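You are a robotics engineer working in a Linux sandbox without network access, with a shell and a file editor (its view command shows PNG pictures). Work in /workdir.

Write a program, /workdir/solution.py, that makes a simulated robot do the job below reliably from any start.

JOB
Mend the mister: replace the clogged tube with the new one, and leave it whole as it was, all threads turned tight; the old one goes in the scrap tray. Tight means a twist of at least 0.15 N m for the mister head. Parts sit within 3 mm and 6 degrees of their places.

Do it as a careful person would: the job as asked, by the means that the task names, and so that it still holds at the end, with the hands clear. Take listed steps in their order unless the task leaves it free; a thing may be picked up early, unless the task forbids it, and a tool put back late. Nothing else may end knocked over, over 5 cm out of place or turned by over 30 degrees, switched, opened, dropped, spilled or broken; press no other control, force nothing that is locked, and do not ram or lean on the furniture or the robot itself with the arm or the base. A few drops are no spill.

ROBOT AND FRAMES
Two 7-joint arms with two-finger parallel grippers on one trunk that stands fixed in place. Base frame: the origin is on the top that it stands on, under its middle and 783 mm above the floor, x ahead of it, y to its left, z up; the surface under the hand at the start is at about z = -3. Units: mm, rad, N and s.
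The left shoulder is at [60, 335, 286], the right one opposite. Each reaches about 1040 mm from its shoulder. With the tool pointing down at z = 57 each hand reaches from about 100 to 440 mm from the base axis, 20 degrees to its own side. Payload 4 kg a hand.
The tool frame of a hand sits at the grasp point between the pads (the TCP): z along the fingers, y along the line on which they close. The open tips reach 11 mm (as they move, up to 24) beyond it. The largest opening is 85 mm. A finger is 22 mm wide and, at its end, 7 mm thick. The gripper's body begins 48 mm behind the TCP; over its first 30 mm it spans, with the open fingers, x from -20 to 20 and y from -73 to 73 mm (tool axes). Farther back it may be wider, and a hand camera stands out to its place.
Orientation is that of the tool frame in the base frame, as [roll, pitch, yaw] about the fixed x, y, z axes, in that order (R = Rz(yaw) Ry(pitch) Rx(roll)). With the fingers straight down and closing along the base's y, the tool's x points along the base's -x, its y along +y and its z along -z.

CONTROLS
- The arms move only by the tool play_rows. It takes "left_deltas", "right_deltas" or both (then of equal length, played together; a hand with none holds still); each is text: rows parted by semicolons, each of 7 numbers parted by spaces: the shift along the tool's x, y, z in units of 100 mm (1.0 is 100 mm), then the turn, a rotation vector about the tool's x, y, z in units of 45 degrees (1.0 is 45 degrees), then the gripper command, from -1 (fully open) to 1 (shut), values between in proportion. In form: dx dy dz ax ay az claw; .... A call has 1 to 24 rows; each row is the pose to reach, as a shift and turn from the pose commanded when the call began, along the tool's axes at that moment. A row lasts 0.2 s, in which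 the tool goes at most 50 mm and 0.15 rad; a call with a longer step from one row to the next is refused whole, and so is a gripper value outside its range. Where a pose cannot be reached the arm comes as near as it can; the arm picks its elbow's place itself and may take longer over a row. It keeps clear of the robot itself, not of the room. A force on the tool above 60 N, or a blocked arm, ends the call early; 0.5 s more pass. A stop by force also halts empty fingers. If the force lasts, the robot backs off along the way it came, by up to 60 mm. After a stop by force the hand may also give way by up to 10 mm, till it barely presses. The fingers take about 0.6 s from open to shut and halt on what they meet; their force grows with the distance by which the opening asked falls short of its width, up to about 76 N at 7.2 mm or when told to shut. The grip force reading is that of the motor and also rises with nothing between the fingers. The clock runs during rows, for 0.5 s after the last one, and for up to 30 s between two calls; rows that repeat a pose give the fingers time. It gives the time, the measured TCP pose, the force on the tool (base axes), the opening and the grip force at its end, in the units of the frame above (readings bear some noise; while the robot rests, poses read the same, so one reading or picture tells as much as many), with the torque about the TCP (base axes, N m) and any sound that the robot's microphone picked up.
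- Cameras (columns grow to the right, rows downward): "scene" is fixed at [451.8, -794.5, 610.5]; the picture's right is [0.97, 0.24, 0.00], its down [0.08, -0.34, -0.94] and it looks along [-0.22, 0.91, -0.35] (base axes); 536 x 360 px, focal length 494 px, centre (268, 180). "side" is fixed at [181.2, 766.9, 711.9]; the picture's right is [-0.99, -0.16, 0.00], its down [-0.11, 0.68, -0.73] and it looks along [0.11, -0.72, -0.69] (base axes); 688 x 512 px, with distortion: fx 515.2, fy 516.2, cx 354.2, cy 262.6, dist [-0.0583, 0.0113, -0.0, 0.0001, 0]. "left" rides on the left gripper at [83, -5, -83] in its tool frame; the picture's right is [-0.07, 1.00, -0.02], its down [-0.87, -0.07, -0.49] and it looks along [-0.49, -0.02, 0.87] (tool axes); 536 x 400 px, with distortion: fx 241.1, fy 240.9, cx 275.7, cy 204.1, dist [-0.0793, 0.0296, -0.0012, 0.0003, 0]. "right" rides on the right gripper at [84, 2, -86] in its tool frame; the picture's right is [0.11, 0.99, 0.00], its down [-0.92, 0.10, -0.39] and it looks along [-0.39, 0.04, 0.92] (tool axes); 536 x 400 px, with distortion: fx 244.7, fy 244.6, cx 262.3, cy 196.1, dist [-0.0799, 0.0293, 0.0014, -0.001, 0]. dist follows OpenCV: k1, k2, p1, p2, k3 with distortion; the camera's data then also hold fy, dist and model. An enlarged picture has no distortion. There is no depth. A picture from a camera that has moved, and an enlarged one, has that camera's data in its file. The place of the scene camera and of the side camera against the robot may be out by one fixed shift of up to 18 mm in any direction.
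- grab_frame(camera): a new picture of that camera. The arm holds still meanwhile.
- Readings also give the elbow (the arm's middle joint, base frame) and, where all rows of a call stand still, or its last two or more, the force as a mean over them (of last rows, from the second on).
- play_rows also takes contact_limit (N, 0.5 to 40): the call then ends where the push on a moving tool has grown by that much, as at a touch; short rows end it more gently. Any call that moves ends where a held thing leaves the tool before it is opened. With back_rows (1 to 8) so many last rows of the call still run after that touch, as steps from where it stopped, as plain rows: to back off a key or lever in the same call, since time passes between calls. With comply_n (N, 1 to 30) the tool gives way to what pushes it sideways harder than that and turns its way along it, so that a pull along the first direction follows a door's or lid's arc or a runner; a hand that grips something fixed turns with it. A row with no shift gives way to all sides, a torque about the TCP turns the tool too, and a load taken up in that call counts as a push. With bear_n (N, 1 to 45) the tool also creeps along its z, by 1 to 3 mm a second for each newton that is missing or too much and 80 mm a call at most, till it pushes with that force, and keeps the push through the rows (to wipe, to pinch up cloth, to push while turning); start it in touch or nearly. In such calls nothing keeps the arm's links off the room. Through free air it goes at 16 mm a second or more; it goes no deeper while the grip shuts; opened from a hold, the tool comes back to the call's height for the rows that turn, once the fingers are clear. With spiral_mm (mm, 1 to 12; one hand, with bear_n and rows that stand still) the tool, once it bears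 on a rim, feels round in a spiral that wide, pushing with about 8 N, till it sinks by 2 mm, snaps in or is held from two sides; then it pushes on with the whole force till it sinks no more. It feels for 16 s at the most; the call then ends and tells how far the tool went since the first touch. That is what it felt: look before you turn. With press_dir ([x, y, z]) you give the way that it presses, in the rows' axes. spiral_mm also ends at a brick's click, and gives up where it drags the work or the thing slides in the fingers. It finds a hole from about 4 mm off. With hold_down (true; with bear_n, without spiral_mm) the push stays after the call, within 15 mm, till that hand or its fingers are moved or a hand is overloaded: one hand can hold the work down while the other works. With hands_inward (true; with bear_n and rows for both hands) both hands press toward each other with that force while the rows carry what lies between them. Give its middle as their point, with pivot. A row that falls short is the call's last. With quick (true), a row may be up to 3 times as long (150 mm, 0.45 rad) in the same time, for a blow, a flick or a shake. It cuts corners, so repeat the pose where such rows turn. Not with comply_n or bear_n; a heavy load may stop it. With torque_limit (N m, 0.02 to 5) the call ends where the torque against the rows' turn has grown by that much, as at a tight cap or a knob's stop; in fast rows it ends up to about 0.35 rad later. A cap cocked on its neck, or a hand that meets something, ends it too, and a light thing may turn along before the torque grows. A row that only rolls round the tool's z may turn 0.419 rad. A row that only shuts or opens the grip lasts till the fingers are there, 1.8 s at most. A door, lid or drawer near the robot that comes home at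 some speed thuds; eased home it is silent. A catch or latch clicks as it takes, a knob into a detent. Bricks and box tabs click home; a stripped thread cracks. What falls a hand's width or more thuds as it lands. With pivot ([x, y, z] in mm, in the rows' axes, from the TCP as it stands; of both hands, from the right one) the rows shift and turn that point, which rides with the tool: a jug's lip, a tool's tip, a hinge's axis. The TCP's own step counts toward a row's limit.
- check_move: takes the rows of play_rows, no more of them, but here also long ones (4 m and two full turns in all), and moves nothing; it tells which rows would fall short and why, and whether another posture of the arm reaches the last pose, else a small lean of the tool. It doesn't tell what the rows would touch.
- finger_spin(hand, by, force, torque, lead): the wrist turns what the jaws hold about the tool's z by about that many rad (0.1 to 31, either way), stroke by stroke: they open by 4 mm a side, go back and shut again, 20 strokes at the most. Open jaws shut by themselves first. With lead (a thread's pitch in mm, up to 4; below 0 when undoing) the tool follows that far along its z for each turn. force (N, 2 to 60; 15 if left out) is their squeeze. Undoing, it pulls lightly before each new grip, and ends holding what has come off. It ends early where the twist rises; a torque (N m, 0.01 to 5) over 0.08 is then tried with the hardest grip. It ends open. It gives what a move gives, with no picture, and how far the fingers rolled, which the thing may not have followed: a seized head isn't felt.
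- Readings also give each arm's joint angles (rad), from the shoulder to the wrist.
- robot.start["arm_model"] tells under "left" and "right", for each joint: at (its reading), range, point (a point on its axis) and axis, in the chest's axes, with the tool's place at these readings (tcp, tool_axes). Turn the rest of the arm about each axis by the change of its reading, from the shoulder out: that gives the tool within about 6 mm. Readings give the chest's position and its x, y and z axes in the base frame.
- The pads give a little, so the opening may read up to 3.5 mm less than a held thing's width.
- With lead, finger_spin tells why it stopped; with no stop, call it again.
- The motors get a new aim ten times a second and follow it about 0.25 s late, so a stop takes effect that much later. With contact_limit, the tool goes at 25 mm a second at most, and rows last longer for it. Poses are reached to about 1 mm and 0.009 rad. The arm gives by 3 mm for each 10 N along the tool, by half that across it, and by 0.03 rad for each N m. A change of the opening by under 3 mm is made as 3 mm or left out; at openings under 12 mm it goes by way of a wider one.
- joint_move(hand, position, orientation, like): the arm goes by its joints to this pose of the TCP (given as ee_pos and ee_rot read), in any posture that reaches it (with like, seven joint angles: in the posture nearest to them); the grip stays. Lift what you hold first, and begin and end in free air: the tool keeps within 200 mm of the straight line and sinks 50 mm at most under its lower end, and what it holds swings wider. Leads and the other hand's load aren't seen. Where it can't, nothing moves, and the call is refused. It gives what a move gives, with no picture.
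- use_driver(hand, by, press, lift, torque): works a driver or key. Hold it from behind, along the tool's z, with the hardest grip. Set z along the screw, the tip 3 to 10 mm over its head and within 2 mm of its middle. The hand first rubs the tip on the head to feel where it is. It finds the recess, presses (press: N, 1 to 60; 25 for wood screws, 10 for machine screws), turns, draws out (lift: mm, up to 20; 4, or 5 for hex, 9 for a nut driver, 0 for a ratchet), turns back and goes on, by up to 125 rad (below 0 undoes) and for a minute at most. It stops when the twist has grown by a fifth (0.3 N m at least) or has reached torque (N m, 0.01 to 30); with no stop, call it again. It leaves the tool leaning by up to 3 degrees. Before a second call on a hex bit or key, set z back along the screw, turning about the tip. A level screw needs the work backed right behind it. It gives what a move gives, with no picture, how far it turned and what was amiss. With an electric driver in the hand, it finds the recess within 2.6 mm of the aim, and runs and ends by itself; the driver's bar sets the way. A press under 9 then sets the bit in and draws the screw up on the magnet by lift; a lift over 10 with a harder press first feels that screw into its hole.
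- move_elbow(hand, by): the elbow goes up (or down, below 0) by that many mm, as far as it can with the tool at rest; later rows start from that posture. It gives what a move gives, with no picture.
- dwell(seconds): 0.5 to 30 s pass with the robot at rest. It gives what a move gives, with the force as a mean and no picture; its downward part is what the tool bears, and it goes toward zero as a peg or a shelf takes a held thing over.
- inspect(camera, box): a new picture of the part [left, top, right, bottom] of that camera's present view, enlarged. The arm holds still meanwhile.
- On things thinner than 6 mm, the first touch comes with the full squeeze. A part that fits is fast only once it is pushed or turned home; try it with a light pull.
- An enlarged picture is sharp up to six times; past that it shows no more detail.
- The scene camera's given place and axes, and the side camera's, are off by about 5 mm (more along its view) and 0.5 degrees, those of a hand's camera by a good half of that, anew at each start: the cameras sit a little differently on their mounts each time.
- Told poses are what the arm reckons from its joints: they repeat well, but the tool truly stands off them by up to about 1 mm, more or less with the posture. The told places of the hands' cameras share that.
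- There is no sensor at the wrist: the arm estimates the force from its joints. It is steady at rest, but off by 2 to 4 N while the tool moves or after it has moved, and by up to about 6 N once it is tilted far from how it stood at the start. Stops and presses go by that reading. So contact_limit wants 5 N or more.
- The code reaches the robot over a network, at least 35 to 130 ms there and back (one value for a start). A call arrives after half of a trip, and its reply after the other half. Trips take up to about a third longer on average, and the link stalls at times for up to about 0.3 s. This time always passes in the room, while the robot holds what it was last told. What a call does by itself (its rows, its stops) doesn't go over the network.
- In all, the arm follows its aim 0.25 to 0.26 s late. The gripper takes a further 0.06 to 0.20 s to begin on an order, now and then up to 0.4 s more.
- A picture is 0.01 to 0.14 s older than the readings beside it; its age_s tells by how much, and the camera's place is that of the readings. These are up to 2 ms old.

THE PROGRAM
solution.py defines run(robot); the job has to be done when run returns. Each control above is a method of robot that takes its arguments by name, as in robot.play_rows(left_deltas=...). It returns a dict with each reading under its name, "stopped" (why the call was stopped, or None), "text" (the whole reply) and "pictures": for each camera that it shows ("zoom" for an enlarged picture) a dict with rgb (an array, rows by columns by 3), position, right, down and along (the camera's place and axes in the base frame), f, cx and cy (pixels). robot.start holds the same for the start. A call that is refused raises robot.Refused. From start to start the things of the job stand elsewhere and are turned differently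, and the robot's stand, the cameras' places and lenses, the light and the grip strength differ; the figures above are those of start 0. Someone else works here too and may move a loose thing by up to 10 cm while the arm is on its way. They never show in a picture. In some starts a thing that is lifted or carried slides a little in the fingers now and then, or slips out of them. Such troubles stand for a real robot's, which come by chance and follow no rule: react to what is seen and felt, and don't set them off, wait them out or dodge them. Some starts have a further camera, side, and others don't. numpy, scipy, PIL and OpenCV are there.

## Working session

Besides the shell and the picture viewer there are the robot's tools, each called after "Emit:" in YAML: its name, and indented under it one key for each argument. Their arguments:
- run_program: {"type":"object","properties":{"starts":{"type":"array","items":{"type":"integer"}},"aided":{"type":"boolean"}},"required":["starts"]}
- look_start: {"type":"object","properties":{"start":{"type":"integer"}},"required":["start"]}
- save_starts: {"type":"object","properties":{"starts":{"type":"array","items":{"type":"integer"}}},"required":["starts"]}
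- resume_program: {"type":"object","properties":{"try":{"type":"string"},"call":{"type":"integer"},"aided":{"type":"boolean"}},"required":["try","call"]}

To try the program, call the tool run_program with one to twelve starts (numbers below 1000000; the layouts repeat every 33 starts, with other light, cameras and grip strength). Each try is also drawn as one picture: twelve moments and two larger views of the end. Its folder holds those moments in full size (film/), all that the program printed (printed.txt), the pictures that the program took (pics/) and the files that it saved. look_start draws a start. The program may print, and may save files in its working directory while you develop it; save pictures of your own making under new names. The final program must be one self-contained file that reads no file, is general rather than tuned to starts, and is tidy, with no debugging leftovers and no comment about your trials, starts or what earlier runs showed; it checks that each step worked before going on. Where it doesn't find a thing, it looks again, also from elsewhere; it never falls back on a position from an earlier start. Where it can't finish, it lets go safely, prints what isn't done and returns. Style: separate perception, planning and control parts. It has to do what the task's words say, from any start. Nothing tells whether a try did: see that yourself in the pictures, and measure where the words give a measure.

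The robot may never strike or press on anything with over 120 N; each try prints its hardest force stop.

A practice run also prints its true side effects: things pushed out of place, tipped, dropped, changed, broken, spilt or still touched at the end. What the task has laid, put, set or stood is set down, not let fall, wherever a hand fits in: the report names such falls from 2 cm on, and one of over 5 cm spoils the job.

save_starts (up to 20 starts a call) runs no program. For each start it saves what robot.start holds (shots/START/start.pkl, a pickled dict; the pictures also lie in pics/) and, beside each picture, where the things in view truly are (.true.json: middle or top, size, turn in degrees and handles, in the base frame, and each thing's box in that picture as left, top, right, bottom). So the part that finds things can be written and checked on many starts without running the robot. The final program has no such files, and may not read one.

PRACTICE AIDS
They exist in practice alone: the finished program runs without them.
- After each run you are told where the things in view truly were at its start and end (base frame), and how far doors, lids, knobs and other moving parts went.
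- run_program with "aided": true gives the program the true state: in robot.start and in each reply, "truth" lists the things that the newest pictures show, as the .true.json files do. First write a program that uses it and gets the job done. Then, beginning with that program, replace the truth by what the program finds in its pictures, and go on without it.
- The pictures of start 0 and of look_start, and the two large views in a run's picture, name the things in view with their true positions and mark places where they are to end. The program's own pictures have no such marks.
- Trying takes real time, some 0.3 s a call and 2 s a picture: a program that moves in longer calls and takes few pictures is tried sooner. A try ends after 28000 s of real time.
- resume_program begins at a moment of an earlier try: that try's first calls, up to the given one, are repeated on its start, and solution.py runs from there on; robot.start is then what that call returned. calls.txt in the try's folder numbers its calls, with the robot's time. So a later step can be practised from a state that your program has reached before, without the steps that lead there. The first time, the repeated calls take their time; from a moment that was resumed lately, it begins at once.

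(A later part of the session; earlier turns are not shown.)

```bash
cd /workdir && cat src/0_geometry.py src/1_shapes.py
```

```text
"""Mend the mister: swap its clogged dip tube for the new one.

The right hand holds the bottle from the side.  The left hand unscrews the
head and stands it on the table, lays the clogged tube in the scrap tray, puts
the new tube in the bottle and screws the head on until it is tight.

Parts: geometry, shapes, perception, planning, control, the job.
Units are mm, rad and N; a pose is a 4 x 4 matrix in the base frame.
"""
from functools import partial
from itertools import product

import cv2
import numpy as np
from scipy.sparse.csgraph import dijkstra
from scipy.spatial import ConvexHull
from scipy.spatial.distance import cdist
from scipy.spatial.transform import Rotation


class Trouble(Exception):
    """A step did not work out; it may be tried again."""


class OutOfReach(Trouble):
    """A hand or its camera can't get at something."""


class Refusal(Trouble):
    """The robot would not take a call."""


# ================================================================== geometry

X, Y, Z = np.eye(3)
TURN = 2 * np.pi


def unit(v):
    return v / np.maximum(np.linalg.norm(v, axis=-1, keepdims=True), 1e-9)


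def level(azimuth):
    """The level unit vector with this azimuth."""
    return np.array([np.cos(azimuth), np.sin(azimuth), 0.0])


def azimuth_of(v):
    return np.arctan2(v[1], v[0])


def pose(position=(0, 0, 0), turn=(0, 0, 0)):
    """The pose with this position and rotation vector."""
    result = np.eye(4)
    result[:3, :3] = cv2.Rodrigues(np.asarray(turn, float))[0]
    result[:3, 3] = position
    return result


def frame(position, y_axis, z_axis):
    """The pose with this position and these y and z axes."""
    result = np.eye(4)
    result[:3] = np.column_stack([np.cross(y_axis, z_axis), y_axis, z_axis, position])
    return result


def pointing(position, azimuth, dip):
    """A tool pose that points along an azimuth, dipping, with its camera above or ahead."""
    return frame(position, level(azimuth - np.pi / 2), level(azimuth) * np.cos(dip) - Z * np.sin(dip))


def shifted(start, shift):
    result = start.copy()
    result[..., :3, 3] += shift
    return result


def backed(tool, distance):
    return tool @ pose(-Z * distance)


def spins(where, count):
    """A pose turned about its own z in so many even steps."""
    return [where @ pose(turn=Z * TURN * k / count) for k in range(count)]


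def place(where, points):
    """Points given in the frame of a pose (or of a stack of poses), in the outer frame."""
    return points @ np.swapaxes(where[..., :3, :3], -1, -2) + where[..., None, :3, 3]


def offset(start, end):
    """The shift and rotation vector from one pose to another, in the axes of the first."""
    step = np.linalg.inv(start) @ end
    return step[:3, 3], Rotation.from_matrix(step[:3, :3]).as_rotvec()


def apart(start, end):
    """The distance and the angle between two poses."""
    return tuple(np.linalg.norm(part) for part in offset(start, end))


def tilt_of(where):
    return np.arccos(np.clip(where[2, 2], -1, 1))


def straight(start, end, step, angle_step=0.12):
    """Evenly spaced poses from after the start up to the end."""
    shift, turn = offset(start, end)
    count = int(max(np.linalg.norm(shift) / step, np.linalg.norm(turn) / angle_step)) + 1
    return [start @ pose(shift * k / count, turn * k / count) for k in range(1, count + 1)]


# ==================================================================== shapes
# Nominal sizes.  The mister, its tubes and the holder share one scale, which is measured.

BOTTLE_RADIUS, BOTTLE_WALL_TOP, NECK_TOP = 29.0, 80.0, 128.0
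HEAD_HEIGHT, HEAD_WIDTH, NOZZLE_REACH, COLLAR_RADIUS = 60.0, 24.0, 51.5, 18.2
HEAD_SEAT, THREAD_START, PITCH = 115.0, 122.0, 3.0
TUBE_LENGTH, FLANGE_TOP, FLANGE_RADIUS, STUB_RADIUS, FILTER_RADIUS = 139.0, 121.0, 13.0, 6.0, 6.0
TUBE_SEAT, HOLDER_SEAT = 10.0, 5.7
TRAY_SIZE, TRAY_WALL, TRAY_FLOOR = np.array([177.0, 67.0, 30.0]), 3.5, 4.0


def lathe(*profile):
    """The corners of a solid of revolution with these (radius, height) rings."""
    angles = np.arange(36) * TURN / 36
    return np.array([(r * np.cos(a), r * np.sin(a), z) for r, z in profile for a in angles])


def slab(half_width, outline, bevel=0.0):
    """The corners of an (x, z) outline drawn out along y, with bevelled sides."""
    outline = np.array(outline, float)
    middle, half = (outline.max(0) + outline.min(0)) / 2, np.ptp(outline, axis=0) / 2
    layers = [(half_width - bevel, outline), (half_width, middle + (outline - middle) * (1 - bevel / half))]
    return np.array([(x, side * y, z) for y, layer in layers for x, z in layer for side in (-1, 1)])


class Piece:
    """A convex, evenly coloured piece of a thing, with sample points along its edges."""

    def __init__(self, colour, corners):
        hull = ConvexHull(corners)
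        self.colour, self.corners = colour, corners[hull.vertices]
        self.planes = np.unique(hull.equations.round(5), axis=0)
        random = np.random.default_rng(0)
        samples = []
        for face, k in product(range(len(hull.simplices)), range(3)):
            other = hull.neighbors[face, k]
            normals = hull.equations[[face, other], :3]
            if other > face and normals[0] @ normals[1] < 1 - 1e-6:
                a, b = corners[np.delete(hull.simplices[face], k)]
                length = np.linalg.norm(b - a)
                samples += [(a + (b - a) * t / length, (b - a) / length, *normals)
                            for t in np.arange(random.uniform(0, 1.5), length, 1.5)]
        self.points, self.tangents, *self.normals = np.array(samples).transpose(1, 0, 2)
        self.middle = (corners.min(0) + corners.max(0)) / 2
        self.spokes = random.choice(self.points, 10) - self.middle


class Shape:
    """Convex pieces for seeing a thing, and balls (x, y, z, radius) for keeping clear of it.

    `mark` numbers its bulkiest piece.  `rests` are the tilts about x, in degrees, at which it can come to rest
    on a table, each with the cost of leaving it so.
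    """

    def __init__(self, pieces, balls, mark=0, rests=((0, 0),)):
        self.pieces = [Piece(*piece) for piece in pieces]
        self.balls, self.mark = np.array(balls, float), self.pieces[mark]
        self.corners = np.vstack([piece.corners for piece in self.pieces])
        self.round = not self.balls[:, :2].any()
        self.rests, self.rest_costs = zip(*((pose(turn=X * np.radians(tilt)), cost) for tilt, cost in rests))


def collar():
    return lathe((COLLAR_RADIUS, 0), (COLLAR_RADIUS, 17), (17.3, 21.5))


def bottle_shape(capped):
    top = ("white", collar() + Z * HEAD_SEAT) if capped else ("green", lathe((13.6, 108), (13.9, 126), (12.8, 128)))
    return Shape([("green", lathe((26.5, 0), (29, 2.5), (29, 80), (27.6, 84.8), (13.6, 108.6))), top],
                 [(0, 0, z, 30) for z in range(5, 81, 15)] + [(0, 0, 104, 18), (0, 0, 116, 16)])


def head_shape():
    shroud = [(37.5, 60), (39.7, 58), (39.5, 42), (13, 36), (-14, 36), (-20, 37.3), (-22.6, 40.5), (-13, 58), (-8, 60)]
    return Shape([("white", collar()),
                  ("white", lathe((11.5, 21), (11.5, 37))),
                  ("white", slab(12, shroud, 1.2)),
                  ("green", slab(7.8, [(38, 43.2), (50.2, 43.2), (51.2, 44.2), (51.2, 57.7), (50.2, 58.7), (38, 58.7)], 1)),
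                  ("green", slab(5.4, [(25.7, 41), (34, 42), (44.2, 7), (40.2, 5.7)]))],
                 [(0, 0, 15, 21), (-8, 0, 46, 16), (10, 0, 48, 16), (28, 0, 49, 16), (44, 0, 51, 12),
                  (33, 0, 29, 8), (38, 0, 18, 7), (41, 0, 10, 6)],
                 mark=2, rests=((0, 0), (98, 3), (-98, 3), (180, 15)))


def tube_shape(colour, filter_colour):
    return Shape([(filter_colour, lathe((3.6, 0), (6, 2.5), (6, 11), (3.5, 13.5))),
                  (colour, lathe((2.5, 12), (2.5, 97))),
                  (colour, lathe((3, 96), (9, 105.5), (9, 118.5))),
                  (colour, lathe((13, 118), (13, 121))),
                  (colour, lathe((6, 120.5), (6, 136.5), (4.6, 139)))],
                 [(0, 0, z, 6) for z in range(6, 100, 9)] + [(0, 0, 108, 9), (0, 0, 119, 13), (0, 0, 133, 6)],
                 mark=2, rests=((86.6, 0), (0, np.inf)))


def holder_shape():
    return Shape([("tan", lathe((24, 0), (24, 84), (22, 86)))], [(0, 0, z, 26) for z in range(6, 77, 14)])


def tray_shape():
    (x, y, top), r = TRAY_SIZE * (0.5, 0.5, 1), TRAY_WALL / 2 + 0.5
    corners = np.vstack([lathe((6, 0), (6, top)) + (u, v, 0) for u in (6 - x, x - 6) for v in (6 - y, y - 6)])
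    rim = [(along, side * (y - r)) for along in np.linspace(r - x, x - r, 26) for side in (-1, 1)]
    rim += [(side * (x - r), across) for across in np.linspace(r - y, y - r, 14)[1:-1] for side in (-1, 1)]
    return Shape([("red", corners)], [(*point, top - r, r) for point in rim])


class Thing:
    """A shape at a scale, and where it is believed to be (None while that is not known)."""

    def __init__(self, name, shape, scale=1.0, where=None):
        self.name, self.shape, self.scale, self.pose = name, shape, scale, where
        self.height_doubt = 3.0

    @property
    def position(self):
        return self.pose[:3, 3]

    def at_height(self, height):
        """The thing's own frame, moved up its axis by a nominal height."""
        return self.pose @ pose(Z * height * self.scale)

    def balls(self, where):
        balls = self.shape.balls
        return np.column_stack([place(where, balls[:, :3] * self.scale), balls[:, 3] * np.max(self.scale)])

    def upright(self):
        """The thing's pose with its tilt taken out, about the middle of its bulkiest piece."""
        middle = pose(self.shape.mark.middle * self.scale)
        return pose((self.pose @ middle)[:3, 3], Z * azimuth_of(self.pose[:3, 0])) @ np.linalg.inv(middle)

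    def lying(self):
        """The thing's pose once it has tipped over about its origin, the way it leans, and come to rest."""
        hinge = unit(np.cross(Z, self.pose[:3, 2]))
        return pose(self.position, hinge * (tilt_of(self.shape.rests[0]) - tilt_of(self.pose))) @ shifted(self.pose, -self.position)

    def depth(self, where):
        """How far below height 0 the thing reaches at a pose."""
        return -place(where, self.shape.corners * self.scale)[:, 2].min()

    def shift_to(self, where):
        """How far the thing at another pose would stand out from where it is."""
        return cdist(self.balls(where), self.balls(self.pose)).min(1).max()

    def solids(self):
        """For each piece, the planes that bound it in the base frame."""
        to_shape = np.linalg.inv(self.pose * np.append(np.ones(3) * self.scale, 1))
        return [piece.planes @ to_shape for piece in self.shape.pieces]


class Scene:
    """What is known of the table and of the things of the job."""

    def __init__(self):
        self.table = -5.0
        self.bottle = Thing("bottle", bottle_shape(capped=False))
        self.head = Thing("mister head", head_shape())
        self.old_tube = Thing("clogged tube", tube_shape("brown", "brown"))
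        self.new_tube = Thing("new tube", tube_shape("white", "blue"))
        self.holder = Thing("tube holder", holder_shape())
        self.tray = Thing("scrap tray", tray_shape(), np.ones(3))
        self.tubes = (self.old_tube, self.new_tube)
        self.parts = (self.head, *self.tubes)
        self.spots = self.spot_flaws = None

    @property
    def scale(self):
        return self.bottle.scale

    @scale.setter
    def scale(self, value):
        for thing in (self.bottle, self.head, self.old_tube, self.new_tube, self.holder):
            thing.scale = value

    def known(self):
        return [thing for thing in (self.bottle, self.holder, self.tray, *self.parts) if thing.pose is not None]

    def seats(self, part):
        """The stands that a part may sit on, each with a nominal height and the degrees by which it may lean there."""
        seats = {self.head: [(self.bottle, HEAD_SEAT, 2), (self.bottle, NECK_TOP - 3, 9)],
                 self.old_tube: [(self.bottle, TUBE_SEAT, 2)],
                 self.new_tube: [(self.holder, HOLDER_SEAT, 2), (self.bottle, TUBE_SEAT, 2)]}
        return seats.get(part, [])

    def height_on(self, thing, home):
        """The nominal height of a thing's origin in the frame of the bottle or holder."""
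        return offset(home.pose, thing.pose)[0][2] / self.scale

    def on_axis(self, thing, home):
        """Whether a thing stands on or in the bottle or holder."""
        relative = np.linalg.inv(home.pose) @ thing.pose
        return np.hypot(*relative[:2, 3]) < 22 and tilt_of(relative) < 0.5 and relative[2, 3] < (NECK_TOP + 8) * self.scale

    def stands_under(self, part):
        return [stand for stand in (self.bottle, self.holder) if part.pose is not None and self.on_axis(part, stand)]

    def seated(self, thing, seat):
        """Whether a thing sits straight on the bottle, down at the nominal height of its seat."""
        relative = np.linalg.inv(self.bottle.at_height(NECK_TOP)) @ thing.at_height(NECK_TOP - seat)
        return np.hypot(*relative[:2, 3]) < 6 and relative[2, 3] < 2.7 and tilt_of(relative) < np.radians(6)

    def head_on_thread(self):
        return self.seated(self.head, THREAD_START + 2)

    def in_tray(self, tube):
        ends = place(np.linalg.inv(self.tray.pose) @ tube.pose, np.outer([0, TUBE_LENGTH * tube.scale], Z))
        return (np.abs(ends) < TRAY_SIZE * self.tray.scale * (0.5, 0.5, 1.2)).all()


def finger_reach(opening):
    """How far the finger tips reach beyond the TCP at an opening."""
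    return np.sqrt(57.0 ** 2 - (opening / 2 - 5.5) ** 2) - 32.6


def finger_balls(opening):
    """Balls that cover the fingers' pads, in the tool frame."""
    tip, y = finger_reach(opening), opening / 2
    one = [(x, y + 3.5, tip - back, 4) for x in (-7.5, 0, 7.5) for back in (3.5, 11, 19, 27, 35)]
    one += [(0, y + 7, tip - back, 7) for back in (14, 24, 34)]
    return np.array([(x, side * y, z, r) for x, y, z, r in one for side in (-1, 1)])


def gripper_balls(opening):
    """Balls that cover the finger links, the gripper's body and its cameras, in the tool frame."""
    tip, y = finger_reach(opening), opening / 2
    link = [(y + 8, tip - 45), *np.linspace((y + 22, tip - 50), (54 + opening / 10, -66 - opening / 5), 4)]
    half = [(x, *point, 10) for point in link for x in (-10, 10)] + [(0, 22, -70, 24), (60, 25, -148, 26)]
    middle = [(85, 0, -97, 21), (55, 0, -112, 14), (-40, 0, -88, 19), (-40, 0, -104, 19)]
    middle += [(0, 0, -back, 42) for back in (120, 145, 175, 205, 240, 275)]
    return np.array([(x, side * y, z, r) for x, y, z, r in half for side in (-1, 1)] + middle)
```

```bash
cd /workdir && cat src/2_perception.py
```

```text
# ================================================================ perception

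# The ranges of warmth, greenness and lightness of each colour, as logarithms against white.
COLOURS = {"white": ((-0.25, 0.12), (-0.04, 0.07), (-0.9, 9)),
           "green": ((-0.7, 0.15), (0.28, 9), (-9, 9)),
           "red": ((0.55, 9), (-9, -0.22), (-9, 9)),
           "tan": ((0.25, 0.9), (0, 0.22), (-1.4, 9)),
           "brown": ((0.25, 0.9), (-0.08, 0.16), (-2.2, 0)),
           "blue": ((-9, -0.8), (-0.1, 0.25), (-1.2, 9))}
COLOUR_SLACK = np.float32([0.12, 0.06, 0.3])
LEAST_EVIDENCE, CLEAR_EVIDENCE = 0.22, 0.38
TABLE_GRID = np.array(list(product(range(20, 660, 4), range(-260, 800, 4), [0.0])))


def tones(rgb):
    red, green, blue = np.moveaxis(np.log(rgb + 8), -1, 0)
    return np.stack([red - blue, green - (red + blue) / 2, (red + green + blue) / 3], -1)


def white_point(rgb):
    """The tone of a picture's light, nearly grey parts."""
    samples, white = tones(rgb[::4, ::4]).reshape(-1, 3), np.zeros(3)
    for slack in (0.35, 0.25, 0.15, 0.15):
        cast = (samples - white)[:, :2] / (slack, slack / 2)
        white = np.average(samples, 0, np.exp(2 * samples[:, 2] - (cast ** 2).sum(1) / 2))
    return np.float32(white)


class View:
    """One picture from a hand's camera, in which points of the base frame can be looked up."""

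    def __init__(self, picture, tool, balls):
        self.rgb = cv2.GaussianBlur(np.float32(picture["rgb"]), (0, 0), 0.7)
        self.eye, self.tool = np.array(picture["position"], float), tool
        self.axes = np.array([picture[axis] for axis in ("right", "down", "along")], float)
        self.focal = np.array([picture["f"], picture.get("fy", picture["f"])])
        self.centre = np.array([picture["cx"], picture["cy"]]) - 0.5
        self.distortion = picture.get("dist", np.zeros(5))
        self.white = np.zeros(3)
        self.balls = balls[np.linalg.norm(balls[:, :3] - self.eye, axis=1) > balls[:, 3] + 15]

    def calibrate(self, error, white):
        self.eye, self.white = self.eye + self.tool[:3, :3] @ error, np.float32(white)

    def pixels(self, points):
        """Where the points show, and which of them lie within the picture."""
        x, y, depth = np.moveaxis((points - self.eye) @ self.axes.T, -1, 0)
        x, y = (np.clip(value / np.maximum(depth, 1), -3, 3) for value in (x, y))
        (k1, k2, p1, p2, k3), r2 = self.distortion, x * x + y * y
        radial = 1 + r2 * (k1 + r2 * (k2 + r2 * k3)) + 2 * (p1 * y + p2 * x)
        pixels = self.centre + self.focal * np.stack([x * radial + p2 * r2, y * radial + p1 * r2], -1)
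        return pixels, (depth > 10) & (r2 < 4) & ((pixels > 1) & (pixels + 2 < self.rgb.shape[1::-1])).all(-1)

    def colours(self, points):
        """The colours seen at a table of points, and which of the points lie within the picture."""
        pixels, within = self.pixels(points)
        return cv2.remap(self.rgb, np.float32(pixels), None, cv2.INTER_LINEAR, borderMode=cv2.BORDER_REPLICATE), within

    def likeness(self, rgb, ranges):
        """From 0 to 1: how well colours of this picture lie within ranges of tone."""
        tone, ranges = tones(rgb) - self.white, np.float32(ranges)
        return np.exp(-(tone - np.clip(tone, ranges[..., 0], ranges[..., 1])) ** 2 @ COLOUR_SLACK ** -2 / 2)

    def border(self, inner, outer, ranges):
        """How clearly each inner point shows a thing's colour, and the outer point that goes with it something else."""
        (inside, within), (outside, _) = self.colours(inner), self.colours(outer)
        contrast = 5 * np.linalg.norm(inside - outside, axis=-1) / (inside.mean(-1) + 40)
        return within * edge_strength(contrast, self.likeness(inside, ranges), self.likeness(outside, ranges))

    def entry(self, planes, points):
        """Where the lines of sight to the points enter a solid, as shares of their lengths; infinite where they miss it."""
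        closing = (points - self.eye) @ planes[:, :3].T + 1e-9
        share = -(planes @ (*self.eye, 1)) / closing
        first, last = np.where(closing < 0, share, 0).max(1), np.where(closing > 0, share, np.inf).min(1)
        return np.where(first < last, first, np.inf)

    def sees(self, points, solids):
        """Which of the points lie within the picture, and behind neither a hand nor one of the solids."""
        rays, centres = points - self.eye, self.balls[:, :3] - self.eye
        along = unit(rays) @ centres.T
        overlap = along ** 2 + (self.balls[:, 3] + 1.5) ** 2 - (centres ** 2).sum(1)
        blocked = (overlap > 0) & (along > 0) & (along - np.sqrt(np.abs(overlap)) < np.linalg.norm(rays, axis=1)[:, None])
        seen = self.pixels(points)[1] & ~blocked.any(1)
        for planes in solids:
            seen[seen] = self.entry(planes, points[seen]) > 1
        return seen


def mounting_error(view, opening):
    """How far a hand's camera sits from its told place, in tool axes, found from the light sides of the finger pads."""
    inner, outer, near, far = 1.2, 7.5, 2.5, 37.5
    marks = [(y, back, outward, 0, y == inner or back > 14)
             for back in np.linspace(6, 35, 15) for y, outward in ((inner, -1), (outer, 1))]
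    marks += [(y, back, 0, outward, False)
              for y in np.linspace(inner + 1, outer - 1, 8) for back, outward in ((near, 1.8), (far, -1.3))]
    marks = np.array([(11, side * (opening / 2 + y), finger_reach(opening) - back, 0, side * dy, dz, darker)
                      for y, back, dy, dz, darker in marks for side in (-1, 1)])
    points, outward, darker_outside = marks[:, :3], marks[:, 3:6], marks[:, 6] > 0
    error, grid = np.zeros(3), np.array(list(product(range(-8, 9), repeat=3)))
    for step, span in ((1.1, 1.0), (0.25, 0.5), (0.06, 0.4)):
        errors = error + grid * step
        inside, outside = (np.log(view.colours(place(view.tool, points + way * outward - errors[:, None]))[0].mean(-1) + 15)
                           for way in (-span, span))
        contrast = np.where(darker_outside, inside - outside, np.abs(inside - outside))
        error = errors[np.tanh(contrast / 0.4).sum(1).argmax()]
    return error


def outline(thing, view, others=None):
    """The points of a thing's outline, with their outward normals, colours and weights; long straight runs weigh less.

    Given the solids of the other things, only those points that the view shows.
    """
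    parts, solids, turn = [], thing.solids(), thing.pose[:3, :3]
    eye = (view.eye - thing.position) @ turn / thing.scale
    for piece in thing.shape.pieces:
        facing = [((piece.points - eye) * normal).sum(1) for normal in piece.normals]
        rim = facing[0] * facing[1] < 0
        points = place(thing.pose, piece.points[rim] * thing.scale)
        normals = np.cross(piece.tangents[rim] @ turn.T, unit(points - view.eye))
        normals *= np.sign((normals @ turn * sum(piece.normals)[rim]).sum(1, keepdims=True))
        beside = points + 0.8 * unit(normals)
        seen = (np.linalg.norm(normals, axis=1) > 0.1) & (others is None or view.sees(beside, others))
        for other, planes in zip(thing.shape.pieces, solids):
            if other is not piece:
                seen &= view.entry(planes, beside) > (9 if other.colour == piece.colour else 1)
        parts.append((points[seen], normals[seen], np.tile(COLOURS[piece.colour], (seen.sum(), 1, 1))))
    points, normals, colours = (np.concatenate(part) for part in zip(*parts))
    lengths, normals = 1.5 * np.linalg.norm(normals, axis=1), unit(normals)
    heights = normals @ points.T
    in_line = (normals @ normals.T > 0.97) & (np.abs(heights - np.diag(heights)[:, None]) < 1.5)
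    return points, normals, colours, lengths / np.sqrt(1 + in_line @ lengths / 8)


def edge_strength(contrast, inside, outside):
    """From 0 to 1: how like a thing's edge a step of this contrast is, given how its two sides match the thing's colour."""
    return contrast ** 2 / (contrast ** 2 + 1) * (0.2 + 0.8 * inside) * (1 - 0.5 * outside)


def edges_across(view, points, normals, colours, pixel, reach):
    """The four likeliest edges along each normal: how far out they lie, in mm, and how like that colour's edge they are."""
    step = np.maximum(0.7 * pixel, reach / 18)[:, None]
    line = points[:, None] + (step * np.arange(-21, 22))[..., None] * normals[:, None]
    aside = np.cross(normals, unit(points - view.eye))[:, None] * pixel[:, None, None]
    rgb, within = (np.mean(part, 0) for part in zip(*(view.colours(line + k * aside) for k in (-1.3, 0, 1.3))))
    like = view.likeness(rgb, colours[:, None])
    change = np.linalg.norm(rgb[:, 3:-1] - rgb[:, 1:-3], axis=-1)
    before, here, after = change[:, :-2], change[:, 1:-1], change[:, 2:]
    inside, outside = np.maximum(like[:, :-6], like[:, 1:-5]), np.minimum(like[:, 5:-1], like[:, 6:])
    strength = edge_strength(12 * here / (rgb[:, 3:-3].mean(-1) + 40), inside, outside)
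    strength *= (here > before) & (here >= after) & (within[:, 3:-3] == 1)
    places = step * (np.arange(-18, 19) + np.clip((after - before) / np.maximum(2 * here - before - after, 1e-6), -1, 1) / 2)
    best = np.argsort(-strength * np.exp(-(places / reach[:, None]) ** 2), axis=1)[:, :4]
    return np.take_along_axis(places, best, 1), np.take_along_axis(strength, best, 1)


class Guess(Thing):
    """A pose that a thing may have, to be fitted to the pictures.

    `doubt` gives the spreads of three shifts, three turns (in degrees) and the scale, about the `pivot` frame.
    After the fit, `support` is the share of the outline that lies on fitting edges, and `seen` its length in pixels.
    """

    def __init__(self, thing, where, doubt, pivot=None):
        super().__init__(thing.name, thing.shape, thing.scale, where)
        self.pivot = pose(self.balls(where)[:, :3].mean(0)) if pivot is None else pivot
        self.doubt = np.array([*doubt[:3], *np.radians(doubt[3:6]), *[doubt[6]] * np.size(thing.scale)])
        self.support = self.seen = 0.0

    @property
    def evidence(self):
        """The support, less what so short an outline might have by chance."""
        return self.support - 1.5 / np.sqrt(self.seen + 1)

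    def measure(self, views, others, state, share):
        """For the outline's points: their rates of change with the state, their edges, their pixel sizes and lengths."""
        parts, count = [], len(self.doubt)
        for k, view in enumerate(views):
            points, normals, colours, lengths = outline(self, view, others)
            if len(points) < 5:
                continue
            pixel = (points - view.eye) @ view.axes[2] / view.focal[0]
            stretch = (normals @ self.pose[:3, :3]) * ((points - self.position) @ self.pose[:3, :3])
            moves = [normals @ self.pivot[:3, :3], np.cross(points - self.pivot[:3, 3], normals) @ self.pivot[:3, :3],
                     stretch if np.ndim(self.scale) else stretch.sum(1, keepdims=True)]
            rates, own = np.zeros((len(points), len(state))), slice(count + 3 * k, count + 3 * k + 3)
            rates[:, :count] = np.hstack(moves) * self.doubt
            rates[:, own] = normals * (0.3 + 0.005 * np.linalg.norm(points.mean(0) - view.tool[:3, 3]))
            points = points + normals * (rates[:, own] @ state[own])[:, None]
            reach = np.maximum(2.5 * share * np.linalg.norm(rates, axis=1), 3 * pixel + 1)
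            parts.append((rates, *edges_across(view, points, normals, colours, pixel, reach), pixel, lengths, reach))
        return [np.concatenate(part) for part in zip(*parts)]

    def fit(self, views, others):
        """Move to where the outline best lies on edges.  Each view may be off by a little, too."""
        state, random = np.zeros(len(self.doubt) + 3 * len(views)), np.random.default_rng(0)
        for share in (1, 0.4, 0.15, 0):
            measured = self.measure(views, others, state, share)
            if not measured:
                self.support = self.seen = 0.0
                return self
            rates, places, strengths, pixel, lengths, reach = measured
            sharp = np.hypot(0.9 * pixel, 0.5)
            weights = lengths / sharp

            def matches(steps, blur):
                misses = (places - (steps @ rates.T)[..., None]) / blur[:, None]
                return strengths / (1 + misses ** 2 / 4) ** 2

            def ranked(steps, blur):
                return steps[np.argsort(((state + steps) ** 2).sum(1) / 2 - 0.3 * matches(steps, blur).max(-1) @ weights)]

            steps = random.normal(0, 1, (300 if share else 1, len(state))) * share * (np.arange(len(state)) < len(self.doubt))
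            steps = np.vstack([0 * state, ranked(steps * rates.any(0), np.maximum(sharp, reach / 8))[:6]])
            for blur in np.maximum(sharp, np.outer([1 / 8, 1 / 8, 1 / 12, 1 / 16, 0, 0], reach)):
                found = matches(steps, blur)
                targets = np.take_along_axis(places[None], found.argmax(-1)[..., None], -1)
                pulls = rates.T * (0.3 * found.max(-1) * weights / blur ** 2)[:, None]
                steps = np.linalg.solve(pulls @ rates + np.eye(len(state)), pulls @ targets - state[:, None])[..., 0]
            step = ranked(steps, sharp)[0]
            state += step
            change = step[:len(self.doubt)] * self.doubt
            self.pose = self.pivot @ pose(change[:3], change[3:6]) @ np.linalg.inv(self.pivot) @ self.pose
            self.pivot = self.pivot @ pose(change[:3])
            self.scale = self.scale * (1 + change[6:].reshape(np.shape(self.scale)))
            self.support, self.seen = np.average(matches(step, 1.3 * sharp).max(-1), weights=weights), weights.sum()
        return self


def search_table(thing, turn, table, view, others):
    """The few likeliest poses of a thing that rests anywhere on the table, turned like this and then any way round."""
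    shape, mark = thing.shape, thing.shape.mark
    rest = turn @ pose(-mark.middle * thing.scale)
    spots = TABLE_GRID + Z * (table + thing.depth(rest))
    spots = spots[view.sees(spots, [])]
    yaws = [0.0]
    if tilt_of(turn) or not shape.round:
        yaws = np.arange(72) * TURN / 72
        ring = lathe((np.ptp(place(turn, mark.corners), axis=0)[:2].min() / 2 + 9, 0))[::2]
        salience = view.border(spots[:, None], spots[:, None] + ring, COLOURS[mark.colour]).mean(1)
        spots = spots[np.argsort(-salience)[:4000]]
        spots = spots[view.sees(spots, others)][:2000]
    rays = spots - view.eye
    bearings = np.tile(np.eye(4), (len(spots), 1, 1))
    bearings[:, :3] = np.dstack([Rotation.from_rotvec(np.outer(azimuth_of(rays.T), Z)).as_matrix(), spots])
    slants = np.round(np.arccos(-unit(rays)[:, 2]) / 0.2)
    scores, poses = [np.zeros(0)], [np.zeros((0, 4, 4))]
    for slant, yaw in product(np.unique(slants), yaws):
        alike = bearings[slants == slant] @ pose(turn=Z * yaw) @ rest
        typical = alike[np.argsort(np.linalg.norm(rays[slants == slant], axis=1))[len(alike) // 2]]
        points, normals, colours, weights = outline(Thing(thing.name, shape, thing.scale, typical), view)
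        run = weights.cumsum()
        some = np.searchsorted(run, np.linspace(0, run[-1], 48))
        inner, outer = (place(alike @ np.linalg.inv(typical), (points + out * normals)[some]) for out in (-2.5, 4))
        scores.append(view.border(inner, outer, colours[some]).mean(1))
        poses.append(alike)
    chosen = []
    for where in np.concatenate(poses)[np.argsort(-np.concatenate(scores))[:600]]:
        if len(chosen) < 3 and all(cdist(thing.balls(where), thing.balls(other)).min(1).max() > 20 for other in chosen):
            chosen.append(where)
    return chosen


class Eyes:
    """Keeps the scene up to date from the cameras of the two hands."""

    def __init__(self, link, scene, left, right):
        self.link, self.scene, self.hands = link, scene, (left, right)
        self.calibrations = {left: [], right: []}
        self.views, self.readings, self.found = [], None, {}

    def look(self):
        """Take new pictures, unless nothing has been done since the last ones."""
        if self.readings is self.link.readings:
            return
        self.views, self.found = [], {}
        balls = np.vstack([hand.balls for hand in self.hands])
        for hand, calibrations in self.calibrations.items():
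            view = View(self.link.call("grab_frame", camera=hand.side)["pictures"][hand.side], hand.pose, balls)
            if hand.width > 80 or not calibrations:
                calibrations.append([mounting_error(view, hand.width), white_point(view.rgb)])
            view.calibrate(*np.median(calibrations, 0))
            self.views.append(view)
        self.readings = self.link.readings

    def riders(self, stand):
        """The things that stand on, or lie in, the bottle, holder or tray."""
        scene = self.scene
        parts = [part for part in scene.known() if part in scene.parts and part is not self.hands[0].held]
        if stand.pose is None or stand in scene.parts:
            return []
        return [part for part in parts if (scene.in_tray(part) if stand is scene.tray else scene.on_axis(part, stand))]

    def solids_but(self, *things):
        return [planes for other in self.scene.known() if other not in (*things, self.scene.tray) for planes in other.solids()]

    def best_of(self, thing, guesses):
        """Fit the guesses, each with the thing's riders moved along, and give the best."""
        riders = self.riders(thing)
        others = self.solids_but(thing, *riders)
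        for guess in guesses:
            back = thing.pose @ np.linalg.inv(guess.pose) if riders else None
            guess.fit(self.views, others + [planes @ back for rider in riders for planes in rider.solids()])
        return max(guesses + [Guess(thing, np.eye(4), np.zeros(7))], key=lambda guess: guess.evidence)

    def believe(self, thing, guess):
        """Take a guess for the truth; a free thing that leans no more than the fit may err stands upright."""
        where = guess.upright() if tilt_of(guess.pose) < 0.06 and thing is not self.hands[0].held else guess.pose
        for rider in self.riders(thing):
            rider.pose = where @ np.linalg.inv(thing.pose) @ rider.pose
        thing.pose, thing.scale = where, guess.scale
        for hand in self.hands:
            if hand.held is thing:
                hand.take(thing)

    def expected(self, thing):
        """Guesses for a thing where it was, and where it belongs."""
        scene, guesses = self.scene, []
        if thing.pose is not None:
            tilt = 3 if thing in scene.parts else 0
            guesses.append(Guess(thing, thing.pose, (4, 4, thing.height_doubt, tilt, tilt, 6, 0)))
        for stand, seat, lean in scene.seats(thing):
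            turned = spins(stand.at_height(seat + 1), 1 if thing.shape.round else 15)
            guesses += [Guess(thing, where, (2, 2, 3.5, lean, lean, 8, 0), stand.at_height(NECK_TOP)) for where in turned]
        return guesses

    def elsewhere(self, thing):
        """Guesses for a thing anywhere on the table."""
        scene, others = self.scene, self.solids_but(thing, *self.riders(thing))
        size = 0.04 if not scene.known() or thing is scene.tray and thing.pose is None else 0
        return [Guess(thing, where, (6, 6, 2 if scene.known() else 4, *[6 * bool(tilt_of(turn))] * 2, 8, size))
                for turn in thing.shape.rests for where in search_table(thing, turn, scene.table, self.views[0], others)]

    def find(self, thing, wanted):
        """Find a thing in the present pictures.  One that isn't wanted is followed only if it has plainly moved."""
        if not self.found.get(thing, False) and (wanted or thing not in self.found):
            guesses = self.expected(thing)
            guess = self.best_of(thing, guesses[:1])
            if guess.evidence < CLEAR_EVIDENCE or thing.pose is None:
                gone = guess.seen > 100 and guess.support < 0.3
                if wanted or gone:
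                    guess = max(guess, self.best_of(thing, guesses[1:]), key=lambda guess: guess.evidence)
                if (wanted or gone) and guess.evidence < CLEAR_EVIDENCE and thing is not self.hands[1].held:
                    other = self.best_of(thing, self.elsewhere(thing))
                    if other.evidence > max(guess.evidence, LEAST_EVIDENCE) + 0.05:
                        guess = other
            self.found[thing] = wanted and guess.evidence > LEAST_EVIDENCE
            if self.found[thing] or guess.evidence > CLEAR_EVIDENCE and thing.shift_to(guess.pose) > 7:
                self.believe(thing, guess)
        return self.found[thing]

    def measure_mister(self):
        """Settle the common scale and the table's height from the bottle and the head in the present pictures."""
        scene = self.scene
        things = scene.bottle, scene.head
        for size in (0.04, 0.04, 0.03, 0):
            guesses = [self.best_of(thing, [Guess(thing, thing.pose, (4, 4, 4, 0, 0, 6, size))]) for thing in things]
            for thing, guess in zip(things, guesses):
                thing.pose = guess.pose
            scene.scale = float(np.mean([guess.scale for guess in guesses]))
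        scene.table = scene.bottle.position[2]

    def align_bottle(self, tube):
        """Take the bottle's pose from a tube seated in it: that shows the height better than the bottle's own outline."""
        if self.scene.on_axis(tube, self.scene.bottle):
            self.scene.bottle.pose = tube.upright() @ pose(-Z * TUBE_SEAT * tube.scale)
            self.hands[1].take(self.scene.bottle)

    def locate(self, thing):
        """Look for a thing, and see to it that the others still stand where they did.  Tells whether it was found."""
        self.look()
        for other in self.scene.known():
            if other is not thing and other is not self.hands[0].held and other not in self.scene.tubes:
                self.find(other, wanted=False)
        return self.find(thing, wanted=True)

    def check_grasp(self, hand):
        """See how the held thing sits between the pads; it may have slid along them, or even have turned askew."""
        self.look()
        thing, pads = hand.held, hand.pose @ pose(Z * (finger_reach(hand.width) - 8))

        def slipped(turns, doubt):
            poses = [pads @ pose(turn=turn) @ np.linalg.inv(pads) @ thing.pose for turn in turns]
            return self.best_of(thing, [Guess(thing, where, doubt, pads) for where in poses])

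        steady = slipped([0 * Y], (2.5, 0.7, 2.5, 0.8, 1, 0.8, 0))
        swung = slipped(np.outer([0, -0.25, 0.25, -0.5, 0.5], Y), (4, 0.7, 4, 1.5, 6, 1.5, 0))
        guess = swung if swung.evidence > steady.evidence + 0.05 * (thing.shift_to(steady.pose) < 3) else steady
        if guess.evidence < CLEAR_EVIDENCE:
            askew = slipped(product((0, -0.25, 0.25), repeat=3), (4, 2, 4, 6, 6, 6, 0))
            guess = askew if askew.evidence > max(CLEAR_EVIDENCE, guess.evidence + 0.08) else guess
        if guess.evidence > LEAST_EVIDENCE:
            self.believe(thing, guess)

    def map_table(self):
        """Note the spots among the things of the job, and how far each is from being bare and dark."""
        self.look()
        scene, view = self.scene, self.views[0]
        far, side = np.max([thing.position[:2] for thing in scene.known()], 0)
        spots = np.array(list(product(np.arange(130, far + 50, 15), np.arange(scene.bottle.position[1], side + 15, 15), [scene.table])))
        around = spots[:, None] + lathe((20, 0), (45, 0))[::3]
        hidden = ~view.sees(around.reshape(-1, 3), self.solids_but()).reshape(len(spots), -1)
        light = view.likeness(view.colours(around)[0], ((-9, 9), (-9, 9), (-0.2, 9)))
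        scene.spots, scene.spot_flaws = spots, np.where(hidden, 0.5, light).mean(1)
```

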